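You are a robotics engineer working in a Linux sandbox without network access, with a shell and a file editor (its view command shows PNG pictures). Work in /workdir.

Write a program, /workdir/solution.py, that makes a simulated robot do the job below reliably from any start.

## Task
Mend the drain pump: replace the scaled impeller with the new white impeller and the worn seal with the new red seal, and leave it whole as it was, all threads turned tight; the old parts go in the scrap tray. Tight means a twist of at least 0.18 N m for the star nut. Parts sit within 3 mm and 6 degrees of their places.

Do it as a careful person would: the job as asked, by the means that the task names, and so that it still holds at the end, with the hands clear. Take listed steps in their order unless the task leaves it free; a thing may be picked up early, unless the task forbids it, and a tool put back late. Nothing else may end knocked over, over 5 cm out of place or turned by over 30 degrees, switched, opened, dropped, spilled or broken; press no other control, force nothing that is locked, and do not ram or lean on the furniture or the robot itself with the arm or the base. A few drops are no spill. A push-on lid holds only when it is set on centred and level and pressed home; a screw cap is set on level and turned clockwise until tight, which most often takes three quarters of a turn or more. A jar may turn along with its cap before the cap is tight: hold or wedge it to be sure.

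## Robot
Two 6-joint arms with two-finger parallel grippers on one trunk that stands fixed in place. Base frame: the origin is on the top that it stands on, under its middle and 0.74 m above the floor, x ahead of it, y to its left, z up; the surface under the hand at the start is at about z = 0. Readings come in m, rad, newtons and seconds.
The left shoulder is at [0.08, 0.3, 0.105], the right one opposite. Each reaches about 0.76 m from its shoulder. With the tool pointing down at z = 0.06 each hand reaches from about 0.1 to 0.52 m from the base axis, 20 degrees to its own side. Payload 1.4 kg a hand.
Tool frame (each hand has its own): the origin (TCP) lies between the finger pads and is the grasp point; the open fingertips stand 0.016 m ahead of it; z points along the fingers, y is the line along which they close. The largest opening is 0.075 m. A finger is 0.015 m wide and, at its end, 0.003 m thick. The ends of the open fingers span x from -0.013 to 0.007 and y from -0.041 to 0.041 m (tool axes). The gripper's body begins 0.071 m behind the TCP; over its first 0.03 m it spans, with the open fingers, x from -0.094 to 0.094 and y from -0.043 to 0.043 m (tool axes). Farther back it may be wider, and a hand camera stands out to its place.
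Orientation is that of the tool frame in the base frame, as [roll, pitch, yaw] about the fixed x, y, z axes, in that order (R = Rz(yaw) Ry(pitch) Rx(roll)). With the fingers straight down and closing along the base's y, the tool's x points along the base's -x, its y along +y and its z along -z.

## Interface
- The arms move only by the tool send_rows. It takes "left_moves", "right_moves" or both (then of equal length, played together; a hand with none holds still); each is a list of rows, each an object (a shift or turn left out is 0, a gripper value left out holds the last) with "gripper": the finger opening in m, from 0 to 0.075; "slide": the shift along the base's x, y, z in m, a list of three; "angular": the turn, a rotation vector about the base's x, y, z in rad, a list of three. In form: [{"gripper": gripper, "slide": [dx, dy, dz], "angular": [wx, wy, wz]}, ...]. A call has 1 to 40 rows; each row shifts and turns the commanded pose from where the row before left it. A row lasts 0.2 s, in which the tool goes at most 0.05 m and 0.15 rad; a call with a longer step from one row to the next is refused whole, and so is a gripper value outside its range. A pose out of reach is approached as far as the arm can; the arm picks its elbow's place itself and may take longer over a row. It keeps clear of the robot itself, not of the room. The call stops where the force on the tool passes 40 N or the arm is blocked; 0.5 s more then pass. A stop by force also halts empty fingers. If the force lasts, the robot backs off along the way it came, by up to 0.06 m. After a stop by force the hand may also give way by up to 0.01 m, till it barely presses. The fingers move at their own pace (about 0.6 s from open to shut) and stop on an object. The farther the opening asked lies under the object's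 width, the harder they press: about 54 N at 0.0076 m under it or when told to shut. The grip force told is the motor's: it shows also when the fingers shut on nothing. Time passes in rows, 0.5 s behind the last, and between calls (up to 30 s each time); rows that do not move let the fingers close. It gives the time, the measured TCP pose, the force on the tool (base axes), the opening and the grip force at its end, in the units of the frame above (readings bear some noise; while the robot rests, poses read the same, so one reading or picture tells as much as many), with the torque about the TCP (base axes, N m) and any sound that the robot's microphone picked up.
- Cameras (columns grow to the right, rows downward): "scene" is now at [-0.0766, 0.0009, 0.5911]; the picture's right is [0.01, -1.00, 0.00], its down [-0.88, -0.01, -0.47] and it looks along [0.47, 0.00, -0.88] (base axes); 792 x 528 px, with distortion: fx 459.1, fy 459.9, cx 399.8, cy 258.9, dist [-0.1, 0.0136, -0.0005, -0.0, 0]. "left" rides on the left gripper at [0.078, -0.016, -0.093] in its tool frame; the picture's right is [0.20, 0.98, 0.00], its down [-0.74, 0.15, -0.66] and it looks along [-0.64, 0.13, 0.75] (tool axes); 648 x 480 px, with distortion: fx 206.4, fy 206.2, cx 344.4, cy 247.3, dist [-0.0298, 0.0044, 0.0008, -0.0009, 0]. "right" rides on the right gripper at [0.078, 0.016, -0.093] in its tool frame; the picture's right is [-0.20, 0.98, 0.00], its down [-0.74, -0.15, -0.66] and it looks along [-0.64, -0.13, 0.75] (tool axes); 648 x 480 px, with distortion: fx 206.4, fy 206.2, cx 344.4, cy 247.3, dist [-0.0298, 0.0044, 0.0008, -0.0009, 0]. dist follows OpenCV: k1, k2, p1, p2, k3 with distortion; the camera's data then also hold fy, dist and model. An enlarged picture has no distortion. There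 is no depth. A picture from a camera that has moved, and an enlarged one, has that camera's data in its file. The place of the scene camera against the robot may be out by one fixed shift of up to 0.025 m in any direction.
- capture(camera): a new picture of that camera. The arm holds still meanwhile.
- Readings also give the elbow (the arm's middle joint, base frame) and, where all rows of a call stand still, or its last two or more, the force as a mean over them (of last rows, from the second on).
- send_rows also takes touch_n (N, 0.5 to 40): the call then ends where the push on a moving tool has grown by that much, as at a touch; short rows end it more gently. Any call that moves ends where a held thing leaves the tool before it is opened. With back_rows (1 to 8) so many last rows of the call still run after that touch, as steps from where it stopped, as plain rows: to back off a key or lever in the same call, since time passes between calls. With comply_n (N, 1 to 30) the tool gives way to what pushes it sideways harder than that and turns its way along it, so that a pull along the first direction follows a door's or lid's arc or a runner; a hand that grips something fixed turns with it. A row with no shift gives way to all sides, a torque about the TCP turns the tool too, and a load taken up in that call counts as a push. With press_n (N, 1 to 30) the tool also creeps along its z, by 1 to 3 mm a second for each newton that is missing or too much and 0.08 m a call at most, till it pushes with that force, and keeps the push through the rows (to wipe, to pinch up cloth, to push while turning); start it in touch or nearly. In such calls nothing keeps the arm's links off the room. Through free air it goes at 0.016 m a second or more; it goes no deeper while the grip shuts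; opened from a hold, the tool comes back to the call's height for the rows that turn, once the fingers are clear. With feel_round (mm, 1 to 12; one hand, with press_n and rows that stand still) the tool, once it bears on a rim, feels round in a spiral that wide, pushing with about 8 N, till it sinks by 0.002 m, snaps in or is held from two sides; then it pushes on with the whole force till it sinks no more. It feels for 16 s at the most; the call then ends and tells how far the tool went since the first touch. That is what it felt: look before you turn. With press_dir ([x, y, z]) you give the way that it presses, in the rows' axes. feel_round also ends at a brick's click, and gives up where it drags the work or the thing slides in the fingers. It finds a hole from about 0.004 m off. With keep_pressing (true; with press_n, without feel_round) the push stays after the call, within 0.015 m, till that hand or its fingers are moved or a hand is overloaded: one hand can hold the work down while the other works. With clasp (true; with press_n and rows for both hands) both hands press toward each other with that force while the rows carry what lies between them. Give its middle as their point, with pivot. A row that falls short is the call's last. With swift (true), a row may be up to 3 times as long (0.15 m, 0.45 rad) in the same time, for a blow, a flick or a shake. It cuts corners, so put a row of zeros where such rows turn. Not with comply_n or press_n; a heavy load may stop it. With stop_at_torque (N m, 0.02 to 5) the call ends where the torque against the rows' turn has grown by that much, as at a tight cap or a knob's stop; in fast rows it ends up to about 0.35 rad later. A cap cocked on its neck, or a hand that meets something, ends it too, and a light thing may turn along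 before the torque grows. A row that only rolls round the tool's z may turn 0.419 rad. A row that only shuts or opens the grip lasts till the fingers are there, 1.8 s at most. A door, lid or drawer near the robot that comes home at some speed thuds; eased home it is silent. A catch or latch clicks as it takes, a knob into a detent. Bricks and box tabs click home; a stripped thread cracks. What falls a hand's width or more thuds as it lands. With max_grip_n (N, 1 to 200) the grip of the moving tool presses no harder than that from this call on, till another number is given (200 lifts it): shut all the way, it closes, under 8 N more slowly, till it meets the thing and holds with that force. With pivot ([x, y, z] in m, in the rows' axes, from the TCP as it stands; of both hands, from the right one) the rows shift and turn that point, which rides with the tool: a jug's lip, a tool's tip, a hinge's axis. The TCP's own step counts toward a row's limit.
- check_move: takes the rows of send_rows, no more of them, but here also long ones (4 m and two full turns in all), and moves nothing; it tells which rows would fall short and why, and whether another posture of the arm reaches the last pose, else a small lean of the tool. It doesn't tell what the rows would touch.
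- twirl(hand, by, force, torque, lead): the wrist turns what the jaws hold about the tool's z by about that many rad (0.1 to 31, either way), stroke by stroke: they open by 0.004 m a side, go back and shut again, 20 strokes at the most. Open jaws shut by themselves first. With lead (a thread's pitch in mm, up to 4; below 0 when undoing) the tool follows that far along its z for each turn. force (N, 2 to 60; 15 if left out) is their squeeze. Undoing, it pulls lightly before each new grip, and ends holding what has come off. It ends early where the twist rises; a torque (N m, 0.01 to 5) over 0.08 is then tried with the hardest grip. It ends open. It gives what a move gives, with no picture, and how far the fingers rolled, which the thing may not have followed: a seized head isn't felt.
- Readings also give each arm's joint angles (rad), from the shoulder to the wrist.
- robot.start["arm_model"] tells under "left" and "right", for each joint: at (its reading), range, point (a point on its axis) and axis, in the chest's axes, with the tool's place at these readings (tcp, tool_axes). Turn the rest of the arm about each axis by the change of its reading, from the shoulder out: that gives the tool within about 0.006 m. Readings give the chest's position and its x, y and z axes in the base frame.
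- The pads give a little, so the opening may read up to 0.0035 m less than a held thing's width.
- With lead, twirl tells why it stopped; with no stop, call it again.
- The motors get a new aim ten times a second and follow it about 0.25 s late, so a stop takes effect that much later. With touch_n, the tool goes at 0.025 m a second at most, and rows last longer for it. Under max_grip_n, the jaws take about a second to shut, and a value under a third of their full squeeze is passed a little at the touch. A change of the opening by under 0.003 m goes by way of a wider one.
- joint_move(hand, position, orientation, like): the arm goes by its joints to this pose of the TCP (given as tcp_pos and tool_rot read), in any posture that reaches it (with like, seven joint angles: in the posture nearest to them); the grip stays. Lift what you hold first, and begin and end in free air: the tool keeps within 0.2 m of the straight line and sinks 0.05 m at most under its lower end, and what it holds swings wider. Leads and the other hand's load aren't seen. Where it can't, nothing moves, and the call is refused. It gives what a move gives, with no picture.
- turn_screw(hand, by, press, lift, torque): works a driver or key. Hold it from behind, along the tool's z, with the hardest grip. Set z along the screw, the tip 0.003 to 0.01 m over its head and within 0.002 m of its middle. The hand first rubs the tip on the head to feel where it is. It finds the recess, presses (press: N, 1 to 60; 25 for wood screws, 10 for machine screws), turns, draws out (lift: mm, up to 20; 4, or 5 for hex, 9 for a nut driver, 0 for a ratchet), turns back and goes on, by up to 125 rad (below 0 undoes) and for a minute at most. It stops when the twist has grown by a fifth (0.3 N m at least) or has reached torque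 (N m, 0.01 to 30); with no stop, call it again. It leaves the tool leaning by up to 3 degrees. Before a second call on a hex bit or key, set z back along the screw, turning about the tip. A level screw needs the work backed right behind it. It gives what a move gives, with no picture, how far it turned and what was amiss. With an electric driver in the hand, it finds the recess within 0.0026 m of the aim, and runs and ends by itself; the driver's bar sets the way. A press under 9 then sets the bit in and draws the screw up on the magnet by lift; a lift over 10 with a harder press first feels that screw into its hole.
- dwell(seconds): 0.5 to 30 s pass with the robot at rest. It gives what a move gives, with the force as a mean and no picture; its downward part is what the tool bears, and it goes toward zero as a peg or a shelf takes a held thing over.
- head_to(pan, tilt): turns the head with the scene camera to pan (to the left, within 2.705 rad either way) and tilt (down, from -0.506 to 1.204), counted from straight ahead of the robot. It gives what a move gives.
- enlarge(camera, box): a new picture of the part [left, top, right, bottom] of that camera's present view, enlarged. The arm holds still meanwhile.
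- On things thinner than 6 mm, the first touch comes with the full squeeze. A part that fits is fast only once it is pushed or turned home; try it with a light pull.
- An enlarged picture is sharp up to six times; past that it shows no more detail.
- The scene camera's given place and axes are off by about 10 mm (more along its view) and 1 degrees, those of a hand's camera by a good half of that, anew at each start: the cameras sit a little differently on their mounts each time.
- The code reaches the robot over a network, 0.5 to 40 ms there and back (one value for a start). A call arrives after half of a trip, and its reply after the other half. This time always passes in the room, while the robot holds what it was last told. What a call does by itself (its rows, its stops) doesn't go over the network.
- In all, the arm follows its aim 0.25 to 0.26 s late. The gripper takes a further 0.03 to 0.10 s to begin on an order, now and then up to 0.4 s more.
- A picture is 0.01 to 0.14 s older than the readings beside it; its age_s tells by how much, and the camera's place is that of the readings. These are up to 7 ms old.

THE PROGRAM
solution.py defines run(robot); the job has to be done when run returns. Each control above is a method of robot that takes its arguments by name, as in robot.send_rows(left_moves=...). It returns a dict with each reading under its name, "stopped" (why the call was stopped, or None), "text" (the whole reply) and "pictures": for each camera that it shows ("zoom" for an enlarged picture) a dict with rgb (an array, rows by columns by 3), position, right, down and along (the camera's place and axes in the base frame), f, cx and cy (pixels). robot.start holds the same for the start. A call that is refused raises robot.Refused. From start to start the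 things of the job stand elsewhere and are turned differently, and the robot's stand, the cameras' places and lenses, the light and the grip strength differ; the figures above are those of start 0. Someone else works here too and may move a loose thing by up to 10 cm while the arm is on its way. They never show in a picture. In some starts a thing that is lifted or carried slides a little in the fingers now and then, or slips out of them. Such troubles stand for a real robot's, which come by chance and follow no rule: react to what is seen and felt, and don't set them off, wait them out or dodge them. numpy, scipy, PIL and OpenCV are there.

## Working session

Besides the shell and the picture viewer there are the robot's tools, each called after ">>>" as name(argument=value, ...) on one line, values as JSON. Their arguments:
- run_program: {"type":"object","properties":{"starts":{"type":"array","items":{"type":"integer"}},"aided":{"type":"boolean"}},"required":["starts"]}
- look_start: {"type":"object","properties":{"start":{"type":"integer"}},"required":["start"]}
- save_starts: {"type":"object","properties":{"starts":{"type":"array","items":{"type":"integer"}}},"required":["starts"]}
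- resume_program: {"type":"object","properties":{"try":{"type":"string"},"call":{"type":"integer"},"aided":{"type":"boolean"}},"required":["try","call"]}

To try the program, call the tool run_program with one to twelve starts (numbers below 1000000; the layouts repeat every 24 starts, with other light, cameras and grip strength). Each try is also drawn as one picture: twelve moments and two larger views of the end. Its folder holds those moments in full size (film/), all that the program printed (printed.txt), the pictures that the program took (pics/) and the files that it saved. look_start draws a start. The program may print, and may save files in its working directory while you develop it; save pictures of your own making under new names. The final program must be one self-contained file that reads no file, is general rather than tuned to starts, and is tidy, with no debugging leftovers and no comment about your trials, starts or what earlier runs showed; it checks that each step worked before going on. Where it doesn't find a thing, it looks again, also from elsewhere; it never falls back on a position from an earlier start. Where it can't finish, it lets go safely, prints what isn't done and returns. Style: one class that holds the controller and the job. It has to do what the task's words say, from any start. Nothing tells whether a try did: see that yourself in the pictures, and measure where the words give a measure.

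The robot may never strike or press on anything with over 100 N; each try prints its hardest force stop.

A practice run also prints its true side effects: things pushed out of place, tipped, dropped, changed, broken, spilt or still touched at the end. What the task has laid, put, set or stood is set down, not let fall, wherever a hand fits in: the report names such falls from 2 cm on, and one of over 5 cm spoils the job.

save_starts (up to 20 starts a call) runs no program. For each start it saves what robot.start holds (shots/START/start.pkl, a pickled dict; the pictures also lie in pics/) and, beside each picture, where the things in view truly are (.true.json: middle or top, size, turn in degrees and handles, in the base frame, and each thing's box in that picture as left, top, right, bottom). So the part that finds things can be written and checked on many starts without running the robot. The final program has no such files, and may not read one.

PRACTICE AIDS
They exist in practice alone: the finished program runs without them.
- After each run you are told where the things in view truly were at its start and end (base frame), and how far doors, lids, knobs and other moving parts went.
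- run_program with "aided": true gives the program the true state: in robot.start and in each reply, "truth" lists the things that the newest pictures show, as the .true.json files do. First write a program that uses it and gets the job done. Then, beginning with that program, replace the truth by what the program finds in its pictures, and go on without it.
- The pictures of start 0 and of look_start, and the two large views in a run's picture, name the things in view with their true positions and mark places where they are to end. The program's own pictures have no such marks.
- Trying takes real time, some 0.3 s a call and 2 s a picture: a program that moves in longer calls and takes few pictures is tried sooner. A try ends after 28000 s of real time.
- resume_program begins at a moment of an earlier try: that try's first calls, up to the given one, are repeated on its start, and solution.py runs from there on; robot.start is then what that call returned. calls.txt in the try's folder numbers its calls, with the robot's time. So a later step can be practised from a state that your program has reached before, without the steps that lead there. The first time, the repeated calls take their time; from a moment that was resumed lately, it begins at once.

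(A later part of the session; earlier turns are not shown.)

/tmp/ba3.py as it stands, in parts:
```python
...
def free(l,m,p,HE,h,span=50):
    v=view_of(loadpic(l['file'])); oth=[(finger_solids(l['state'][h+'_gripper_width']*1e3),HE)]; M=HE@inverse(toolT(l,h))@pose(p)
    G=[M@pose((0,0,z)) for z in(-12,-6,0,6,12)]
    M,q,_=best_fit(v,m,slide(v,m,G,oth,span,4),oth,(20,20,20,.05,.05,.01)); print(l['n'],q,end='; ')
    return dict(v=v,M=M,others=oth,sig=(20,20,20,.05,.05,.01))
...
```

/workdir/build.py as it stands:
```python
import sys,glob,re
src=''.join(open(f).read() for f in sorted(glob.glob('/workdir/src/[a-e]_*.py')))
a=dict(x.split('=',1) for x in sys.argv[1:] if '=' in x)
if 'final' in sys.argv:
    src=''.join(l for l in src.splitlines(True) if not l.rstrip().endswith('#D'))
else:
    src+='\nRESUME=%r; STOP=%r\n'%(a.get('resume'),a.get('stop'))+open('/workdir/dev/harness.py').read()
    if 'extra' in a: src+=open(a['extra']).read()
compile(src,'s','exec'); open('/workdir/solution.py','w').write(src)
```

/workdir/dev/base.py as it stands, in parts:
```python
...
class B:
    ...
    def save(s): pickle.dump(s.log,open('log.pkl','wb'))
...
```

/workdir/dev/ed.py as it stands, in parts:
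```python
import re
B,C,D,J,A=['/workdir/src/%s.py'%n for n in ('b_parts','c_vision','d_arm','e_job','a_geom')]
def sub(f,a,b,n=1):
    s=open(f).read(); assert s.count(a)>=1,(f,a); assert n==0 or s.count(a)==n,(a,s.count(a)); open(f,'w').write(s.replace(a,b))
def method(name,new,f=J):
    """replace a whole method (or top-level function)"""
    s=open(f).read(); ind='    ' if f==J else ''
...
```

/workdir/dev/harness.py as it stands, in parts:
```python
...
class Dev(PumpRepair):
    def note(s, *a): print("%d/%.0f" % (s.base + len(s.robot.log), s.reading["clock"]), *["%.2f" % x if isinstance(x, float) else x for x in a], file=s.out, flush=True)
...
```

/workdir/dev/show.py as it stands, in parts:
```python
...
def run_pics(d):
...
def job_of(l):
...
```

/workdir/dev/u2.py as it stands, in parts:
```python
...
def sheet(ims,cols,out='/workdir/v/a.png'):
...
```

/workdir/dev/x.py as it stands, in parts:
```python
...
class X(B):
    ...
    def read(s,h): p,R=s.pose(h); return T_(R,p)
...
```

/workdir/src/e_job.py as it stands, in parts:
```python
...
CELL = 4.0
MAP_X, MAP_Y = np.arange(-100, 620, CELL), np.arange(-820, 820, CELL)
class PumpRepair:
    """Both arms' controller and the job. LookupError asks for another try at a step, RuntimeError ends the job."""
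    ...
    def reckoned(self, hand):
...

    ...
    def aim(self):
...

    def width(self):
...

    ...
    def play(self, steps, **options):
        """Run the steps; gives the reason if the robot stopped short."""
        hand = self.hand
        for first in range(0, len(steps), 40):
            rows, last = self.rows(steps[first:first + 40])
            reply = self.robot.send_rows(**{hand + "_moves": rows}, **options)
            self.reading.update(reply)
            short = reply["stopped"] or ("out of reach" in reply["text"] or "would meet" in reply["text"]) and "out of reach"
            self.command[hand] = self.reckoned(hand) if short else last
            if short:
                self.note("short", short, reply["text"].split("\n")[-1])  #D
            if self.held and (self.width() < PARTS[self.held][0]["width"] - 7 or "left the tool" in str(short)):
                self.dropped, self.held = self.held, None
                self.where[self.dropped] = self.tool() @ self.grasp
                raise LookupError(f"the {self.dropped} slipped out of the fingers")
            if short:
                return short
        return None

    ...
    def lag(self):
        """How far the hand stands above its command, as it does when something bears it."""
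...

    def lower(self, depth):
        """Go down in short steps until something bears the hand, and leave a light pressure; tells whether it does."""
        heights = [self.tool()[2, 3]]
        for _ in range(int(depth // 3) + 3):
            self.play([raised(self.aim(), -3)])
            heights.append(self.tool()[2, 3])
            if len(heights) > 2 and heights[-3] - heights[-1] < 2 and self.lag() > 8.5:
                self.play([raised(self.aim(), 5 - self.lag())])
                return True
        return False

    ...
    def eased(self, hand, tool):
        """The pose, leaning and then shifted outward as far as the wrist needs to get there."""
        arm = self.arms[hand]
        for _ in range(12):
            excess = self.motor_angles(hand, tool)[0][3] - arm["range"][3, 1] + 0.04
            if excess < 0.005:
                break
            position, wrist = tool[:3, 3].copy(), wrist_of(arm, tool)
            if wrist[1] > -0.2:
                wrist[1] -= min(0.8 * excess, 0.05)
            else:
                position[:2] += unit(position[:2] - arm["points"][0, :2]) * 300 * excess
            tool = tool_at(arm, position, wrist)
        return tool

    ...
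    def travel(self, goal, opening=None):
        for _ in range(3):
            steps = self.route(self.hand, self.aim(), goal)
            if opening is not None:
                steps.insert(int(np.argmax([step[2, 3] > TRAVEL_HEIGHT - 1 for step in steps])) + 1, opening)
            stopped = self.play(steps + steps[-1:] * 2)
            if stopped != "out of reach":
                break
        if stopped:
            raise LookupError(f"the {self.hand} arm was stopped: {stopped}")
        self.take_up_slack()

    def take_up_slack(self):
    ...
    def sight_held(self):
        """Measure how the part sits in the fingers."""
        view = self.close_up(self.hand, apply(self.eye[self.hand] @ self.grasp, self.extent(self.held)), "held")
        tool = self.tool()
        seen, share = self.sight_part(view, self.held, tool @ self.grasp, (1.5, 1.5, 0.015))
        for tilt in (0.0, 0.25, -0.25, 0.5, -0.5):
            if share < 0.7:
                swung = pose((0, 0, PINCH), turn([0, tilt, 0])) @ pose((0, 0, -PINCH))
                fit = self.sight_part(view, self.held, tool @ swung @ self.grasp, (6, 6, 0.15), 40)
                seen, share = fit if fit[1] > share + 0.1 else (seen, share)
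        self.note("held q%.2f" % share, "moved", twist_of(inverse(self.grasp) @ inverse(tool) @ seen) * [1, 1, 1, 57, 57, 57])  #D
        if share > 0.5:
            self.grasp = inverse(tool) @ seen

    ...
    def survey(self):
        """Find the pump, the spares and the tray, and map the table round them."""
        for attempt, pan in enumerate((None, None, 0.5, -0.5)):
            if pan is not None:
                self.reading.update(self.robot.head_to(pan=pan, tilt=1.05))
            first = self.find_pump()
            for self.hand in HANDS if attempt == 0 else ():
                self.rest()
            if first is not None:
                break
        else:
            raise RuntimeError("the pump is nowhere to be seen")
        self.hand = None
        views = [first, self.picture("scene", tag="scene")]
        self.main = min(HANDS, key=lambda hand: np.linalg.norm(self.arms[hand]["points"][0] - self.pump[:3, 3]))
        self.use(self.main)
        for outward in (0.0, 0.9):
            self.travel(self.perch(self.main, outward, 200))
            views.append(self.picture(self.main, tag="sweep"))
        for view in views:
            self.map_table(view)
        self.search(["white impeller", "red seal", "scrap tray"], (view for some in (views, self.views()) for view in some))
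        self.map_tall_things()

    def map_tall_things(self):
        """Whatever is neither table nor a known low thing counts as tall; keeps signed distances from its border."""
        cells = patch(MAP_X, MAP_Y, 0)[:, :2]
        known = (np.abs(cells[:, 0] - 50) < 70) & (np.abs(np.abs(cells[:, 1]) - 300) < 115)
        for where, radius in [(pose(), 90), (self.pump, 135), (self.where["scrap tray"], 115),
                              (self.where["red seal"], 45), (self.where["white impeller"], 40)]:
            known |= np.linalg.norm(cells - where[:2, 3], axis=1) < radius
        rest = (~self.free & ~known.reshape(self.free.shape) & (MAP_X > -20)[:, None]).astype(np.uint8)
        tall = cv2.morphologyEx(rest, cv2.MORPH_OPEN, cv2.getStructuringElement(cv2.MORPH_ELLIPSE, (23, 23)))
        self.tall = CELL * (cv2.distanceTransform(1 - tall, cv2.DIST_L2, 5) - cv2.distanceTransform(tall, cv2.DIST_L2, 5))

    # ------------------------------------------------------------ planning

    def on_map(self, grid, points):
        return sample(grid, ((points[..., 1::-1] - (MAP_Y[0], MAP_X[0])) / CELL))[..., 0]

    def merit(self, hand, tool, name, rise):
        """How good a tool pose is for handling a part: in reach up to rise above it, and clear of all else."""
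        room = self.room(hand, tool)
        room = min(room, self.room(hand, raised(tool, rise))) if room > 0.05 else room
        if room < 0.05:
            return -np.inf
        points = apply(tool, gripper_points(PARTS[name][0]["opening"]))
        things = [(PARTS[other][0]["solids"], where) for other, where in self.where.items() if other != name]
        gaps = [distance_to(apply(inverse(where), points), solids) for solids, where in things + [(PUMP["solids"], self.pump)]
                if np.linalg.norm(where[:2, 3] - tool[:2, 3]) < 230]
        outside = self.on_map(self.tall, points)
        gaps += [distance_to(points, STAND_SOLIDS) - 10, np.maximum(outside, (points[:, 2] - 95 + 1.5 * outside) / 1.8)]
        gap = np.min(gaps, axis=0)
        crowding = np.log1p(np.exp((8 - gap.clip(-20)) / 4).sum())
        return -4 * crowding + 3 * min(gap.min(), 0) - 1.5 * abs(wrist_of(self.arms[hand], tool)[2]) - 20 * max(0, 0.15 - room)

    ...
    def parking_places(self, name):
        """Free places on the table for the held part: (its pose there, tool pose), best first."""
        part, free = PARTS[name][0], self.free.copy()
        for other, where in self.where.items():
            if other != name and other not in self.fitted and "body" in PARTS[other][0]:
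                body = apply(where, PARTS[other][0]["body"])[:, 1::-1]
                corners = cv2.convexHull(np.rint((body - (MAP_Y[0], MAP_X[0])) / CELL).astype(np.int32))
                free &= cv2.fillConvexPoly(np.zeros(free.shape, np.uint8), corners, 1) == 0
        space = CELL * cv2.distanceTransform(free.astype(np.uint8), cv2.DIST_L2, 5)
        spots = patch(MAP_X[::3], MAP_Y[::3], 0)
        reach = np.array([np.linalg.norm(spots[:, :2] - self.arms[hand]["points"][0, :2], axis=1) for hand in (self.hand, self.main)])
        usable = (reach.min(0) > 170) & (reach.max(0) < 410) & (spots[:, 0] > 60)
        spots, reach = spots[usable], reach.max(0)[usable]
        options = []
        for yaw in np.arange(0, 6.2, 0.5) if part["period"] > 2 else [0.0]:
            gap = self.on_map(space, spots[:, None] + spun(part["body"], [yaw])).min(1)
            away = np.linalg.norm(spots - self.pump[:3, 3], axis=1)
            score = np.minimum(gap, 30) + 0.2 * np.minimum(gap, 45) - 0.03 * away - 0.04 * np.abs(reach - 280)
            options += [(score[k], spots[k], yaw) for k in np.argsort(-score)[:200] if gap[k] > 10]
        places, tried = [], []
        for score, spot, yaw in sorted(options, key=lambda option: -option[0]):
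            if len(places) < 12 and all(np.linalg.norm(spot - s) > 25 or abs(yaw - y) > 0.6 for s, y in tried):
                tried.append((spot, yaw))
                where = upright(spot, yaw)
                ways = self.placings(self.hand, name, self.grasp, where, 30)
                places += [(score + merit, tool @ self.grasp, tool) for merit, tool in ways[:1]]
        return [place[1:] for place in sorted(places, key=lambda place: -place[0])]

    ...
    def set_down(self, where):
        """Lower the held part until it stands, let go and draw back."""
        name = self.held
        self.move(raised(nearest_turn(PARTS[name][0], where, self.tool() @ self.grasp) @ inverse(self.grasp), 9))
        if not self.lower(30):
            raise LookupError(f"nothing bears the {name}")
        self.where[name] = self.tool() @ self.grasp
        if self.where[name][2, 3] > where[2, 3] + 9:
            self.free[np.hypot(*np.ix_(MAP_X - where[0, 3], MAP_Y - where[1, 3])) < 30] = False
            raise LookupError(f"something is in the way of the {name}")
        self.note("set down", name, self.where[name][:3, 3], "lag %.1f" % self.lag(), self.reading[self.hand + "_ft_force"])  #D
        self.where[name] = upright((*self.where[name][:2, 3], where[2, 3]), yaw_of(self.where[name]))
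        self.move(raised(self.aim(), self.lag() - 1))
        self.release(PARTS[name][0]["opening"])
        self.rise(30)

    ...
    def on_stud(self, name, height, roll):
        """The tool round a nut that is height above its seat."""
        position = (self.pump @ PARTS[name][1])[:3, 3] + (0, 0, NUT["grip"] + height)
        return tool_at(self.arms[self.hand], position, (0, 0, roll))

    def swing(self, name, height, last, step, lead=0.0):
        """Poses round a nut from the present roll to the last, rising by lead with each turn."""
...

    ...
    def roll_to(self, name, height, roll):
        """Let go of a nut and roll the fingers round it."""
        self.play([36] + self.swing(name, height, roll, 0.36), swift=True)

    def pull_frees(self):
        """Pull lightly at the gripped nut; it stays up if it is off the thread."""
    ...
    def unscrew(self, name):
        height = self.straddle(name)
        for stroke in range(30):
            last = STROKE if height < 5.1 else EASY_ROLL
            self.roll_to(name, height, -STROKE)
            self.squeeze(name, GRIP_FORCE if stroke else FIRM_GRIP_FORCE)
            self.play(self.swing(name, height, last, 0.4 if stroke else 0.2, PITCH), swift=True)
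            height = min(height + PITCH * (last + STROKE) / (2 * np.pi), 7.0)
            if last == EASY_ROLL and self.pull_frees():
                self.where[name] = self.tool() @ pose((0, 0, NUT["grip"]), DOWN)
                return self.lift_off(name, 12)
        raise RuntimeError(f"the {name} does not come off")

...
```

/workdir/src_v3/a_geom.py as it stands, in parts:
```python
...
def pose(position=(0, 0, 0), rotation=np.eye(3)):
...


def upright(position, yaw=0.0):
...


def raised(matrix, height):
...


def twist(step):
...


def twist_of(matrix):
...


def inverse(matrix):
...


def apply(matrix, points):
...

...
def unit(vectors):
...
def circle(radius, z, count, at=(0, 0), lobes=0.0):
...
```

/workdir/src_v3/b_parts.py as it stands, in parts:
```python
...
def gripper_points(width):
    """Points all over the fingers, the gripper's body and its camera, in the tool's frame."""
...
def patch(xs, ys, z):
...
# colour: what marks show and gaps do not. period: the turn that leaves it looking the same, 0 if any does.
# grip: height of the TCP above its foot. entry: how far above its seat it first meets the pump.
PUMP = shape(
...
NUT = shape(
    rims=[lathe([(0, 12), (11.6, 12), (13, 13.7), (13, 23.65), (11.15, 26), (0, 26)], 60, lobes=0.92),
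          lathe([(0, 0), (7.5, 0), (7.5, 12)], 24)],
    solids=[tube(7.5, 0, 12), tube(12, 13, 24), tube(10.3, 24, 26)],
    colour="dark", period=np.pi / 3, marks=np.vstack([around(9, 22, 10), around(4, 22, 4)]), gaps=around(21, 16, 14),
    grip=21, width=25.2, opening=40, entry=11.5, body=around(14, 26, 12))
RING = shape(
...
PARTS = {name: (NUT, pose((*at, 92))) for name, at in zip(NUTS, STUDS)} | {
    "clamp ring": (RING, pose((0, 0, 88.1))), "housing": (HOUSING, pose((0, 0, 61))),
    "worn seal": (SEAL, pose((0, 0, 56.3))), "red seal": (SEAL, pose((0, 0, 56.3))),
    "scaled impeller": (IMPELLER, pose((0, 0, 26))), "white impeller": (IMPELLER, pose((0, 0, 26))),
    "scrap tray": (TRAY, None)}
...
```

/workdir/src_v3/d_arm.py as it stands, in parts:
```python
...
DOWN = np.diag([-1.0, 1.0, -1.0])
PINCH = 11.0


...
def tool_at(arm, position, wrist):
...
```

```bash
cd /workdir; python3 - <<'E'
import pickle, numpy as np
def show(run,a,b,name):
    L=pickle.load(open('runs/%s/log.pkl'%run,'rb'))
    for i in range(a,b):
        l=L[i]; h='left' if 'left_moves' in l['k'] else 'right'; r=l['r']
        if l['name']=='send_rows': print(i+1,len(l['k'][h+'_moves']),r[h+'_tcp_pos'],r[h+'_ft_force'],[(t['centre'],t['tilt']) for t in l['truth'] or [] if t['name']==name])
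show('015_start4',201,210,'clamp ring'); show('015_start8',269,277,'worn seal')
E
grep -h "set down" runs/015*/out.txt | awk '{print $4,$5,$0}' | sed 's/^\([a-z]* [a-z]*\).*\[\(.*\)\] lag/\1 \2 lag/' | sort -k2,2 | awk '{print $1,$2,$5,$7}' | tr '\n' ';'
```

```text
202 31 [0.2938, -0.4607, 0.1008] [0.4, 0.2, -1.2] [([0.293, -0.476, 0.086], 1)]
205 9 [0.2944, -0.4614, 0.0403] [0.9, 0.4, 1.0] [([0.294, -0.476, 0.025], 1)]
206 1 [0.2944, -0.4619, 0.04] [-1.8, 0.4, 4.0] [([0.294, -0.476, 0.025], 1)]
207 1 [0.2945, -0.4618, 0.0398] [-0.2, -0.3, 6.1] [([0.294, -0.476, 0.025], 1)]
208 1 [0.2947, -0.4619, 0.0389] [-2.5, 1.5, 10.1] [([0.295, -0.477, 0.025], 1)]
210 40 [0.3097, -0.0046, 0.153] [-1.8, -2.0, -1.3] [([0.318, 0.007, 0.139], 7)]
270 6 [0.1776, 0.0706, 0.0635] [-0.9, -1.6, 0.0] [([0.176, 0.075, 0.055], 1)]
272 6 [0.1782, 0.0698, 0.0264] [-0.9, -1.7, -0.5] [([0.177, 0.075, 0.018], 1)]
273 1 [0.1783, 0.0708, 0.0245] [-0.9, -0.5, -0.1] [([0.177, 0.075, 0.016], 1)]
274 1 [0.1792, 0.0718, 0.0233] [1.2, 3.0, 2.7] [([0.178, 0.076, 0.014], 1)]
275 1 [0.1791, 0.0717, 0.0228] [-0.4, 2.6, 4.3] [([0.178, 0.076, 0.014], 1)]
276 1 [0.1788, 0.0717, 0.0224] [0.7, 2.5, 8.5] [([0.178, 0.076, 0.014], 1)]
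housing 67.2 lag [1.5,;housing 69. lag [0.1,;housing 123.3 lag [0.3,;housing 344.1 lag [-2.0,;housing 141.9 lag [-0.1,;housing 238.3 lag [0.8,;housing 331.3 lag [0.5,;housing 405.6 lag [2.0,;scaled impeller 4.8 15.0;scaled impeller 3.5 12.3;scaled impeller 2.7 16.5;scaled impeller 1.8 14.9;scaled impeller 6.7 12.6;scaled impeller 3.6 12.4;white impeller 2.6 12.2;first nut 1.1 15.8;first nut 0.1 13.8;first nut -0.5 12.2;first nut -0.3 24.8;first nut 0.1 13.3;first nut 1. 15.2;first nut -1.7 15.4;first nut -0.1 12.8;second nut -3. 13.4;second nut -1.6 15.9;second nut -1.4 16.2;second nut 0.9 15.2;second nut -1.9 15.6;second nut -1.6 16.3;second nut -1. 17.0;second nut -2.2 14.9;third nut 1.7 16.6;third nut -1.5 16.2;third nut -1.7 21.9;third nut -2.9 13.4;third nut -1.6 16.4;third nut -0.3 19.1;third nut -2.2 15.3;third nut -5. 15.4;clamp ring 0.4 13.7;clamp ring -1.7 16.1;clamp ring -0.6 12.0;clamp ring -0.3 13.3;clamp ring -0.2 12.9;clamp ring -1.2 12.4;clamp ring -2.6 14.9;clamp ring 0.5 14.3;worn seal 12.3 11.8;worn seal 10.3 14.1;worn seal 11.9 16.8;worn seal 11.8 16.8;worn seal 9.8 12.6;worn seal 11.1 15.4;
```

```bash
cd /workdir; python3 dev/show.py 015_start4 203 204 w=560 raw=1 cols=2; python3 - <<'E'
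from PIL import Image
import glob
a=Image.open('/workdir/v/a.png'); f=sorted(glob.glob('/workdir/runs/015_start4/film/*'))
print(f); b=Image.open('/workdir/runs/015_start4/pics/000_scene.png').convert('RGB').resize((630,420))
c=Image.new('RGB',(a.width+630,420)); c.paste(a,(0,0)); c.paste(b,(a.width,0)); c.save('/workdir/v/a.png')
import pickle
L=pickle.load(open('/workdir/runs/015_start4/log.pkl','rb'))
print(L[204]['r']['right_tool_rot']); 
for t in L[203]['truth']: print(t['name'],t.get('centre'),t.get('size'),t.get('yaw'))
E
```

```text
['/workdir/runs/015_start4/film/00_0s.png', '/workdir/runs/015_start4/film/01_28s.png', '/workdir/runs/015_start4/film/02_60s.png', '/workdir/runs/015_start4/film/03_90s.png', '/workdir/runs/015_start4/film/04_119s.png', '/workdir/runs/015_start4/film/05_148s.png', '/workdir/runs/015_start4/film/06_206s.png', '/workdir/runs/015_start4/film/07_255s.png', '/workdir/runs/015_start4/film/08_321s.png', '/workdir/runs/015_start4/film/09_403s.png', '/workdir/runs/015_start4/film/10_502s.png', '/workdir/runs/015_start4/film/11_590s.png']
[-3.14, 0.004, 2.328]
white impeller [0.289, -0.167, 0.027] [0.038, 0.038, 0.054] -168.0
red seal [0.131, -0.517, 0.021] [0.057, 0.057, 0.005] -111.0
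pump housing [0.166, -0.15, 0.091] [0.057, 0.094, 0.061] -90.0
clamp ring [0.293, -0.476, 0.086] [0.12, 0.107, 0.018] 171.0
star nut [0.179, -0.005, 0.013] [0.026, 0.026, 0.026] -43.0
star nut [0.285, -0.294, 0.013] [0.026, 0.026, 0.026] -143.0
star nut [0.319, -0.378, 0.013] [0.026, 0.026, 0.026] -145.0
worn seal [0.185, -0.15, 0.058] [0.057, 0.057, 0.005] -90.0
scrap None [0.164, 0.114] -126.0
spares block [0.143, -0.487, 0.011] [0.14, 0.07, 0.022] -111.0
second bench meter range knob [0.363, -0.671, 0.05] None None
bench meter [0.49, -0.61, 0.045] [0.22, 0.259, 0.09] -90.0
pump leaflet [0.505, -0.152, 0.133] [0.42, 0.193, 0.265] -91.0
scrap tray [0.234, 0.171, 0.015] [0.17, 0.12, 0.03] -126.0
```

View /workdir/v/a.png

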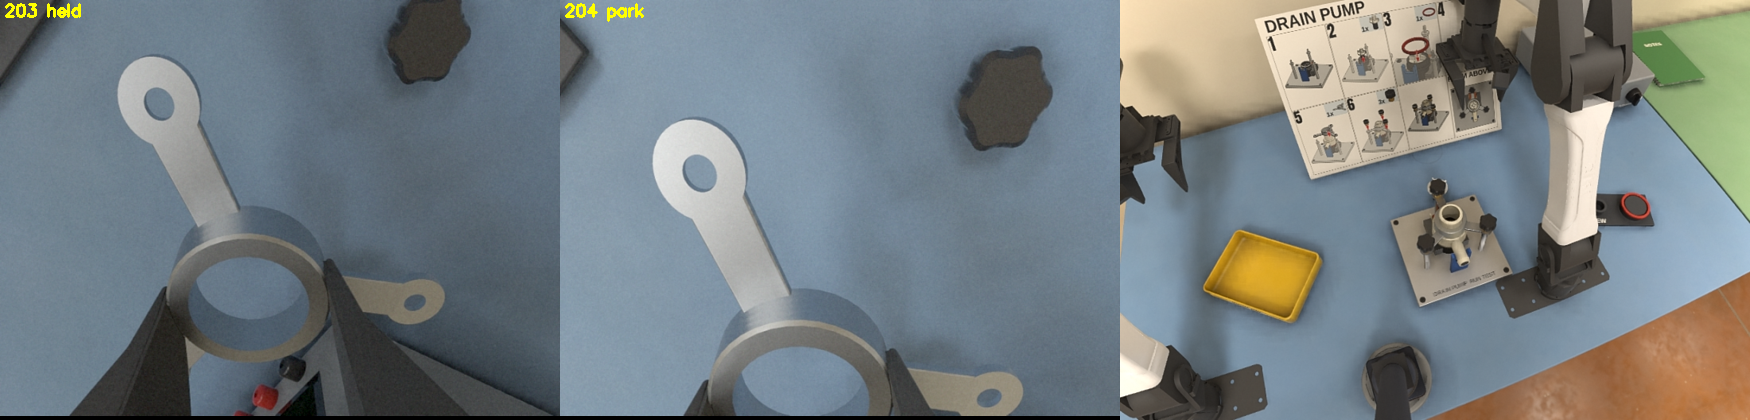

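```bash
cd /workdir; cat > /tmp/t8.py <<'E'
__name__='x'
import sys; sys.argv=['x','014_start2']
exec(open('/workdir/dev/show.py').read())
ims=[]
for run,n in (('015_start4',204),('014_start2',122),('015_start8',268)):
    P=run_pics('/workdir/runs/'+run); j=job_of(P[n]); e=pickle.load(open('/workdir/runs/%s/end.pkl'%run,'rb')); j.free,j.tall=e['free'],e['tall']
    im=np.zeros(j.free.shape+(3,),np.uint8); im[j.free]=(90,120,200); im[j.tall<0]=(200,80,80)
    tool=raised(j.tool(),-70); pts=apply(tool,gripper_points(64)); outside=j.on_map(j.tall,pts); gap=np.maximum(outside,(pts[:,2]-95+1.5*outside)/1.8); k=gap.argmin(); print(run,gap.min(),pts[k],outside[k])
    im=cv2.resize(im,None,fx=2,fy=2,interpolation=0)
    px=lambda p:(int((p[1]-MAP_Y[0])/2),int((p[0]-MAP_X[0])/2))
    for p in pts: cv2.circle(im,px(p),1,(255,255,0),-1)
    for t in P[n]['truth']:
        if t['name'] in('bench meter','pump leaflet'):
            c=apply(upright(np.array(t['centre'])*1e3,np.radians(t['yaw'])),np.array([(a,b,0) for a,b in((1,1),(1,-1),(-1,-1),(-1,1))])*np.array(t['size'])*500)
            cv2.polylines(im,[np.array([px(p) for p in c])],True,(0,255,0))
    ims.append(np.ascontiguousarray(im[::-1,::-1]))
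sheet(ims,2)
E
python3 /tmp/t8.py
```

```text
015_start4 25.20794677734375 [ 381.09 -507.68  101.79] 25.207947
014_start2 48.184356689453125 [425.07 274.95  95.79] 48.184357
015_start8 222.78121948242188 [243.93  66.7  159.52] 222.78122
```

View /workdir/v/a.png

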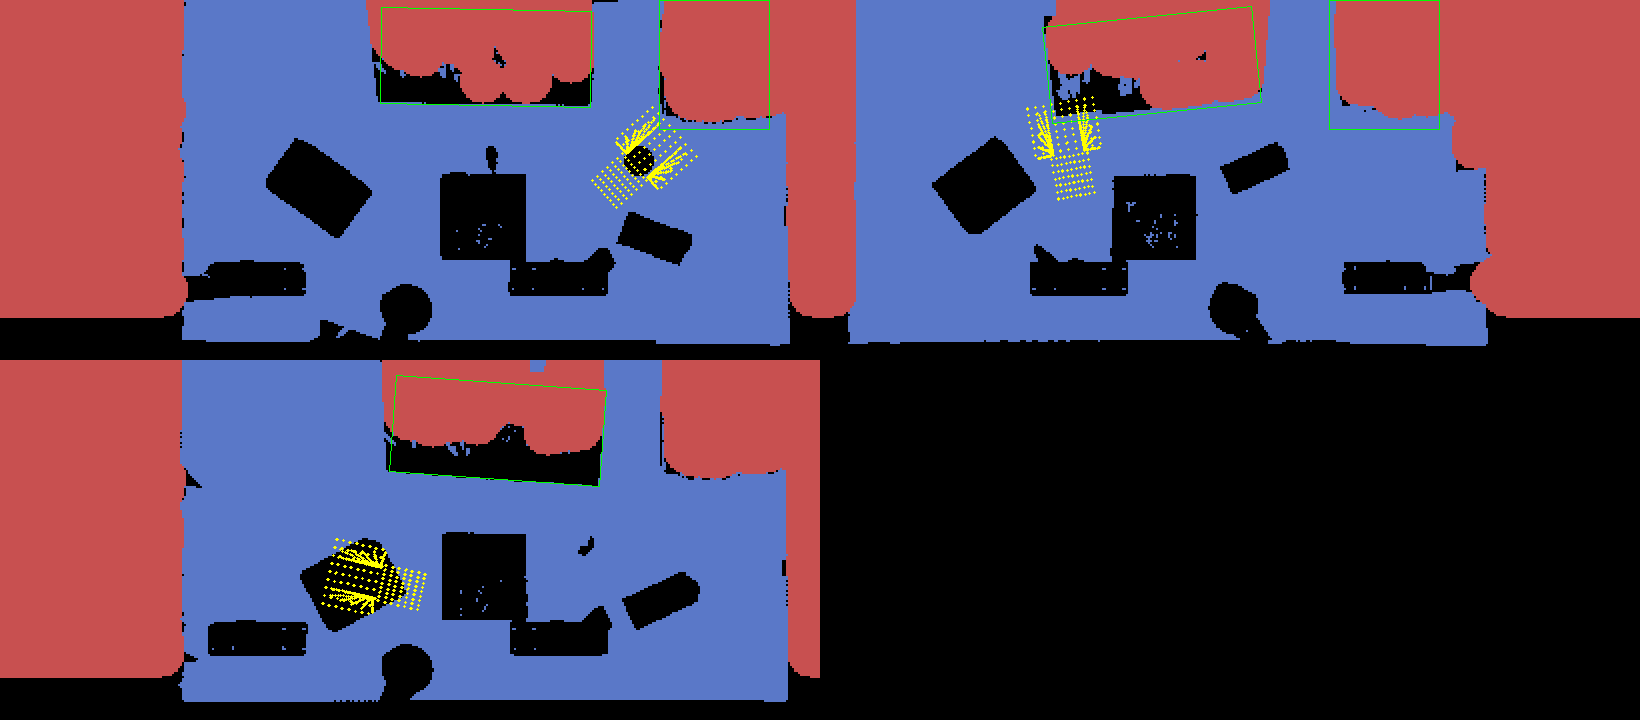

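```bash
cd /workdir; python3 - <<'E'
exec(open('/workdir/dev/ed.py').read())
sub(J,"self.lag() > 8.5:\n                self.play([raised(self.aim(), 5 - self.lag())])","self.lag() > 7.5:\n                self.play([raised(self.aim(), self.lag() - 5)])")
sub(J,"""            if wrist[1] > -0.2:
                wrist[1] -= min(0.8 * excess, 0.05)
            else:
                position[:2] += unit(position[:2] - arm["points"][0, :2]) * 300 * excess
""","""            outward = position[:2] - arm["points"][0, :2]
            if wrist[1] > -0.2 or np.linalg.norm(outward) > 210:
                wrist[1] -= min(0.8 * excess, 0.08)
            else:
                position[:2] += unit(outward) * 300 * excess
""")
method('take_up_slack','''
    def take_up_slack(self, share):
        """Follow the robot's own command, which shows in where the hand comes to rest in free air."""
        gap = twist_of(inverse(self.command[self.hand]) @ self.reckoned(self.hand))
        if np.linalg.norm(gap[:3]) > 8 or np.linalg.norm(gap[3:]) > 0.06:
            self.note("slack", gap)  #D
            share = 1.0
        self.command[self.hand] = self.command[self.hand] @ twist(share * gap)
''')
sub(J,"        self.take_up_slack()\n","        self.take_up_slack(0.7)\n")
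sub(J,"""self.swing(name, height, roll, 0.36), swift=True)
""","""self.swing(name, height, roll, 0.36), swift=True)
        self.take_up_slack(0.4)
""")
sub(J,"""            if self.held and (self.width() < PARTS[self.held][0]["width"] - 7 or "left the tool" in str(short)):
                self.dropped, self.held = self.held, None
                self.where[self.dropped] = self.tool() @ self.grasp
                raise LookupError(f"the {self.dropped} slipped out of the fingers")
""","""            if "left the tool" in str(short) or self.held and self.width() < PARTS[self.held][0]["width"] - 7:
                if self.held:
                    self.where[self.held] = self.tool() @ self.grasp
                    self.dropped, self.held = self.held, None
                raise LookupError("a part slipped out of the fingers")
""")
sub(J,"if self.where[name][2, 3] > where[2, 3] + 9:","if min(self.where[name][2, 3], self.tool()[2, 3] - FINGERTIP) > where[2, 3] + 8:")
sub(D,"PINCH = 11.0\n","PINCH, FINGERTIP = 11.0, 16.0  # along the fingers from the TCP\n")
sub(D,"@ pose((0, 0, -PINCH))\n","@ pose((part.get(\"behind\", 0), 0, -PINCH))\n")
sub(B,"grip=21, width=25.2,","grip=21, behind=3, width=25.2,")
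sub(B,"# grip: height of the TCP above its foot. entry:","# grip: height of the TCP above its foot. behind: how far off the TCP the pads hold it best.\n# entry:")
sub(J,"return tool_at(self.arms[self.hand], position, (0, 0, roll))","return tool_at(self.arms[self.hand], position, (0, 0, roll)) @ pose((NUT[\"behind\"], 0, 0))")
sub(J,'pose((0, 0, NUT["grip"]), DOWN)','pose((-NUT["behind"], 0, NUT["grip"]), DOWN)')
method('map_tall_things','''
    def map_tall_things(self):
        """Whatever is neither table nor a known low thing counts as tall; keeps signed distances from its border."""
        def disc(size):
            return cv2.getStructuringElement(cv2.MORPH_ELLIPSE, (size, size))

        cells = patch(MAP_X, MAP_Y, 0)
        low = (cells[:, 0] < -20) | (np.abs(cells[:, 0] - 50) < 70) & (np.abs(np.abs(cells[:, 1]) - 300) < 115)
        for where, half in [(pose(), 75), (self.pump, 105), (self.where["scrap tray"], (100, 75)),
                            (self.where["red seal"], 40), (self.where["white impeller"], 30)]:
            low |= (np.abs(apply(inverse(where), cells)[:, :2]) < half).all(1)
        table = cv2.morphologyEx(self.free.astype(np.uint8), cv2.MORPH_OPEN, disc(11))
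        rest = ((table == 0) & ~low.reshape(table.shape)).astype(np.uint8)
        tall = rest & cv2.dilate(cv2.morphologyEx(rest, cv2.MORPH_OPEN, disc(23)), disc(13))
        self.tall = CELL * (cv2.distanceTransform(1 - tall, cv2.DIST_L2, 5) - cv2.distanceTransform(tall, cv2.DIST_L2, 5))
''')
sub(J,"outside = self.on_map(self.tall, points)\n","outside = self.on_map(self.tall, points) - 8\n")
sub(J,"part, free = PARTS[name][0], self.free.copy()","part, free = PARTS[name][0], self.free & (self.tall > 25)")
E
cat > /tmp/t8.py <<'E'
__name__='x'
import sys; sys.argv=['x','014_start2']
exec(open('/workdir/dev/show.py').read())
ims=[]
for run in ('015_start4','014_start2','015_start8','015_start10','015_start3','015_start5'):
    cp=sorted(glob.glob('/workdir/runs/%s/cp_*.pkl'%run),key=lambda f:int(f.split('_')[-1][:-4]))[1]
    j=PumpRepair.__new__(PumpRepair); j.__dict__.update(pickle.load(open(cp,'rb'))); j.map_tall_things()
    im=np.zeros(j.free.shape+(3,),np.uint8); im[j.free]=(90,120,200); im[j.tall<0]=(200,80,80)
    im=cv2.resize(im,None,fx=1.5,fy=1.5,interpolation=0)
    px=lambda p:(int((p[1]-MAP_Y[0])*1.5/4),int((p[0]-MAP_X[0])*1.5/4))
    T={t['name']:t for l in pickle.load(open('/workdir/runs/%s/log.pkl'%run,'rb'))[:20] for t in l['truth'] or []}
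    for t in T.values():
        if t['name'] in('bench meter','pump leaflet'):
            c=apply(upright(np.array(t['centre'])*1e3,np.radians(t['yaw'])),np.array([(a,b,0) for a,b in((1,1),(1,-1),(-1,-1),(-1,1))])*np.array(t['size'])*500)
            cv2.polylines(im,[np.array([px(p) for p in c])],True,(0,255,0))
    ims.append(np.ascontiguousarray(im[::-1,::-1]))
sheet(ims,3)
E
python3 /tmp/t8.py; python3 build.py
```

```text
(no output)
```

View /workdir/v/a.png

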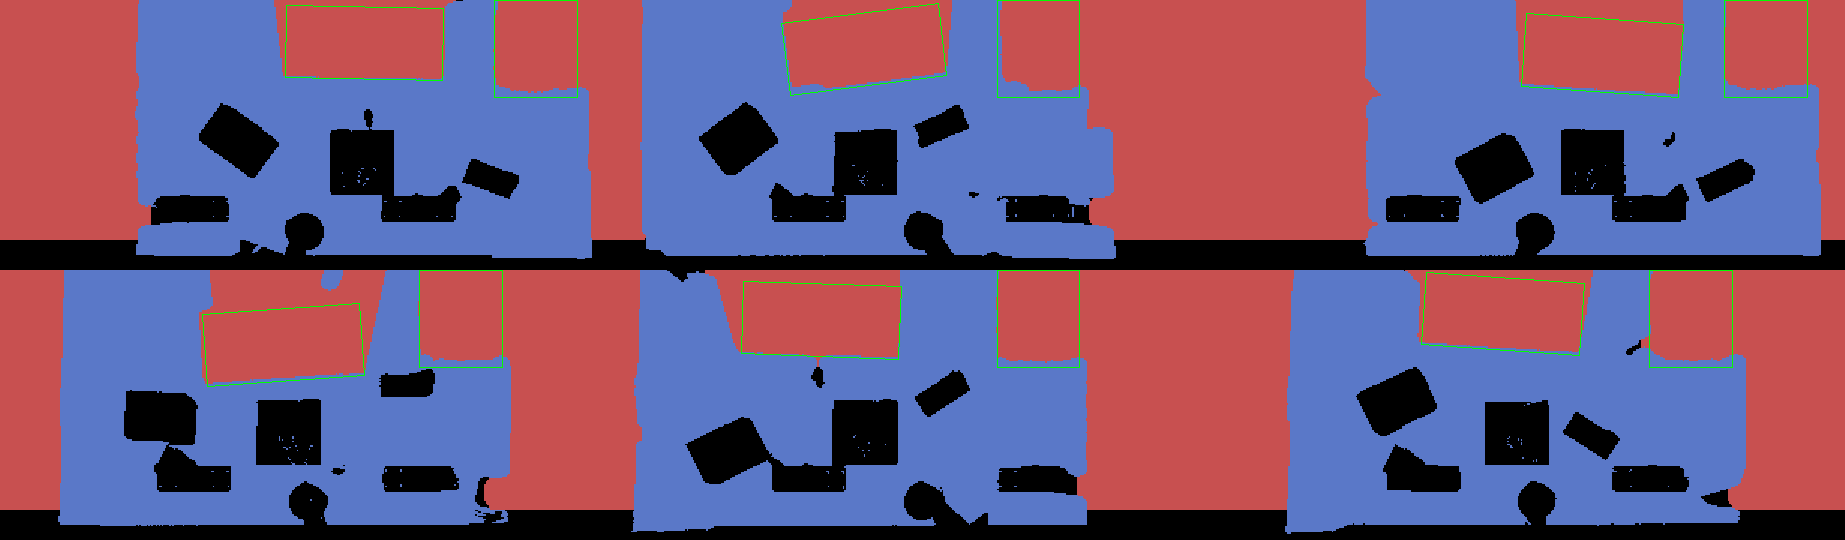

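```bash
cd /workdir; for r in 015_start2 015_start3 015_start5 015_start6 015_start10 015_start23; do echo $r; grep -E "^[0-9/]+ (tighten|stroke|fitted|inserted)" runs/$r/out.txt | sed -e 's/  */ /g' | cut -c1-100 | grep -v inserted | awk '{$1=""; print}' | tr '\n' ';' | sed -e 's/fitted//g' -e 's/aside/a/g' -e 's/above/h/g' -e 's/askew/k/g' -e 's/TRUE[^;]*;/;/g'; echo; done; cp -r src src_v4
```

```text
015_start2
  white impeller q0.85 a 0.3 h 0.9 k 0.1 ;  red seal q0.94 a 0.9 h -0.3 k 0.2 ;  housing q0.83 a 1.0 h 0.2 k 0.2 ;  clamp ring q0.92 a 0.6 h 0.0 k 0.7 ; stroke 9 True [0.3, 0.9, -0.4] [0.1, 0.01, -0.05]; stroke 9 True [-1.1, 0.6, 1.4] [0.06, -0.02, -0.04]; stroke 9 True [-0.7, 0.1, -0.2] [-0.05, -0.01, -0.02]; tighten True roll 0.69 [-0.06, -0.06, 0.07]; tighten True roll 0.61 [-0.23, 0.09, -0.07]; tighten True roll 0.76 [-0.14, 0.05, -0.06];
015_start3
  white impeller q0.81 a 0.5 h 1.0 k 0.1 ;  red seal q0.95 a 0.4 h -0.1 k 0.4 ;  housing q0.87 a 0.9 h 0.2 k 0.6 ;  clamp ring q0.87 a 0.7 h 0.3 k 0.2 ; stroke 9 True [0.1, 0.5, -0.4] [0.01, 0.03, -0.05]; stroke 9 True [-0.4, 0.6, -0.6] [-0.05, -0.03, -0.03]; stroke 9 True [-0.7, 0.4, -0.4] [0.09, 0.02, -0.05]; tighten True roll 0.74 [-0.34, 0.01, 0.05]; tighten True roll 0.65 [0.0, -0.02, -0.03]; tighten True roll 0.78 [0.01, 0.03, -0.03];
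015_start5
  white impeller q0.87 a 0.5 h 0.9 k 0.1 ;  red seal q1.00 a 0.9 h -0.1 k 0.3 ;  housing q0.83 a 0.4 h 0.3 k 0.2 ;  clamp ring q0.90 a 0.8 h 0.1 k 0.5 ; stroke 10 True [0.5, -0.4, 0.5] [-0.11, -0.01, -0.05]; stroke 9 True [-0.5, 0.9, 0.2] [0.25, 0.01, -0.06]; stroke 9 True [1.1, 1.8, -0.5] [-0.04, 0.02, -0.05]; tighten True roll 0.62 [-0.29, 0.07, -0.06]; tighten True roll 0.63 [-0.09, 0.05, -0.04]; tighten True roll 0.70 [-0.14, -0.21, -0.04];
015_start6
  white impeller q0.83 a 0.5 h 0.8 k 0.2 ;  red seal q1.00 a 0.3 h 0.0 k 0.3 ;  housing q0.90 a 0.6 h 0.2 k 0.2 ;  clamp ring q0.89 a 0.6 h 0.2 k 0.5 ; stroke 10 True [0.5, 1.2, 0.3] [-0.05, -0.12, -0.06]; stroke 9 True [-0.6, 0.0, 0.2] [-0.14, 0.05, 0.02]; stroke 9 True [-1.5, 0.8, 0.2] [-0.25, 0.1, -0.04]; tighten True roll 0.75 [-0.01, 0.06, 0.0]; tighten True roll 0.65 [-0.3, 0.06, -0.06]; tighten True roll 0.74 [-0.01, -0.07, -0.05];
015_start10
  white impeller q0.82 a 0.3 h 0.8 k 0.1 ;  red seal q0.98 a 0.5 h 0.1 k 0.1 ;  housing q0.86 a 0.4 h 0.3 k 0.2 ;  clamp ring q0.89 a 0.7 h 0.0 k 0.3 ; stroke 9 True [0.6, 1.2, 0.7] [0.02, 0.1, -0.02]; stroke 9 True [0.3, 1.0, 0.3] [-0.01, -0.01, -0.02]; stroke 9 True [0.8, 1.3, -0.6] [0.19, 0.01, -0.04]; tighten True roll 0.72 [-0.12, 0.0, -0.01]; tighten True roll 0.63 [-0.07, -0.03, 0.05]; tighten True roll 0.80 [-0.16, 0.04, 0.02];
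015_start23
  white impeller q0.85 a 0.6 h 0.7 k 0.2 ;  red seal q0.94 a 0.8 h 0.0 k 0.3 ;  housing q0.90 a 0.5 h 0.2 k 0.1 ;  clamp ring q0.86 a 1.1 h 0.3 k 0.3 ; stroke 9 True [-2.4, -0.6, 0.4] [-0.02, -0.14, -0.17]; stroke 9 True [-0.8, 0.3, 0.0] [-0.26, 0.02, -0.03]; stroke 9 True [-1.0, 0.3, -0.1] [-0.01, -0.08, -0.04]; tighten True roll 0.74 [-0.04, -0.34, 0.03]; tighten True roll 0.58 [-0.03, -0.07, 0.03]; tighten True roll 0.72 [0.02, -0.23, -0.03];
```

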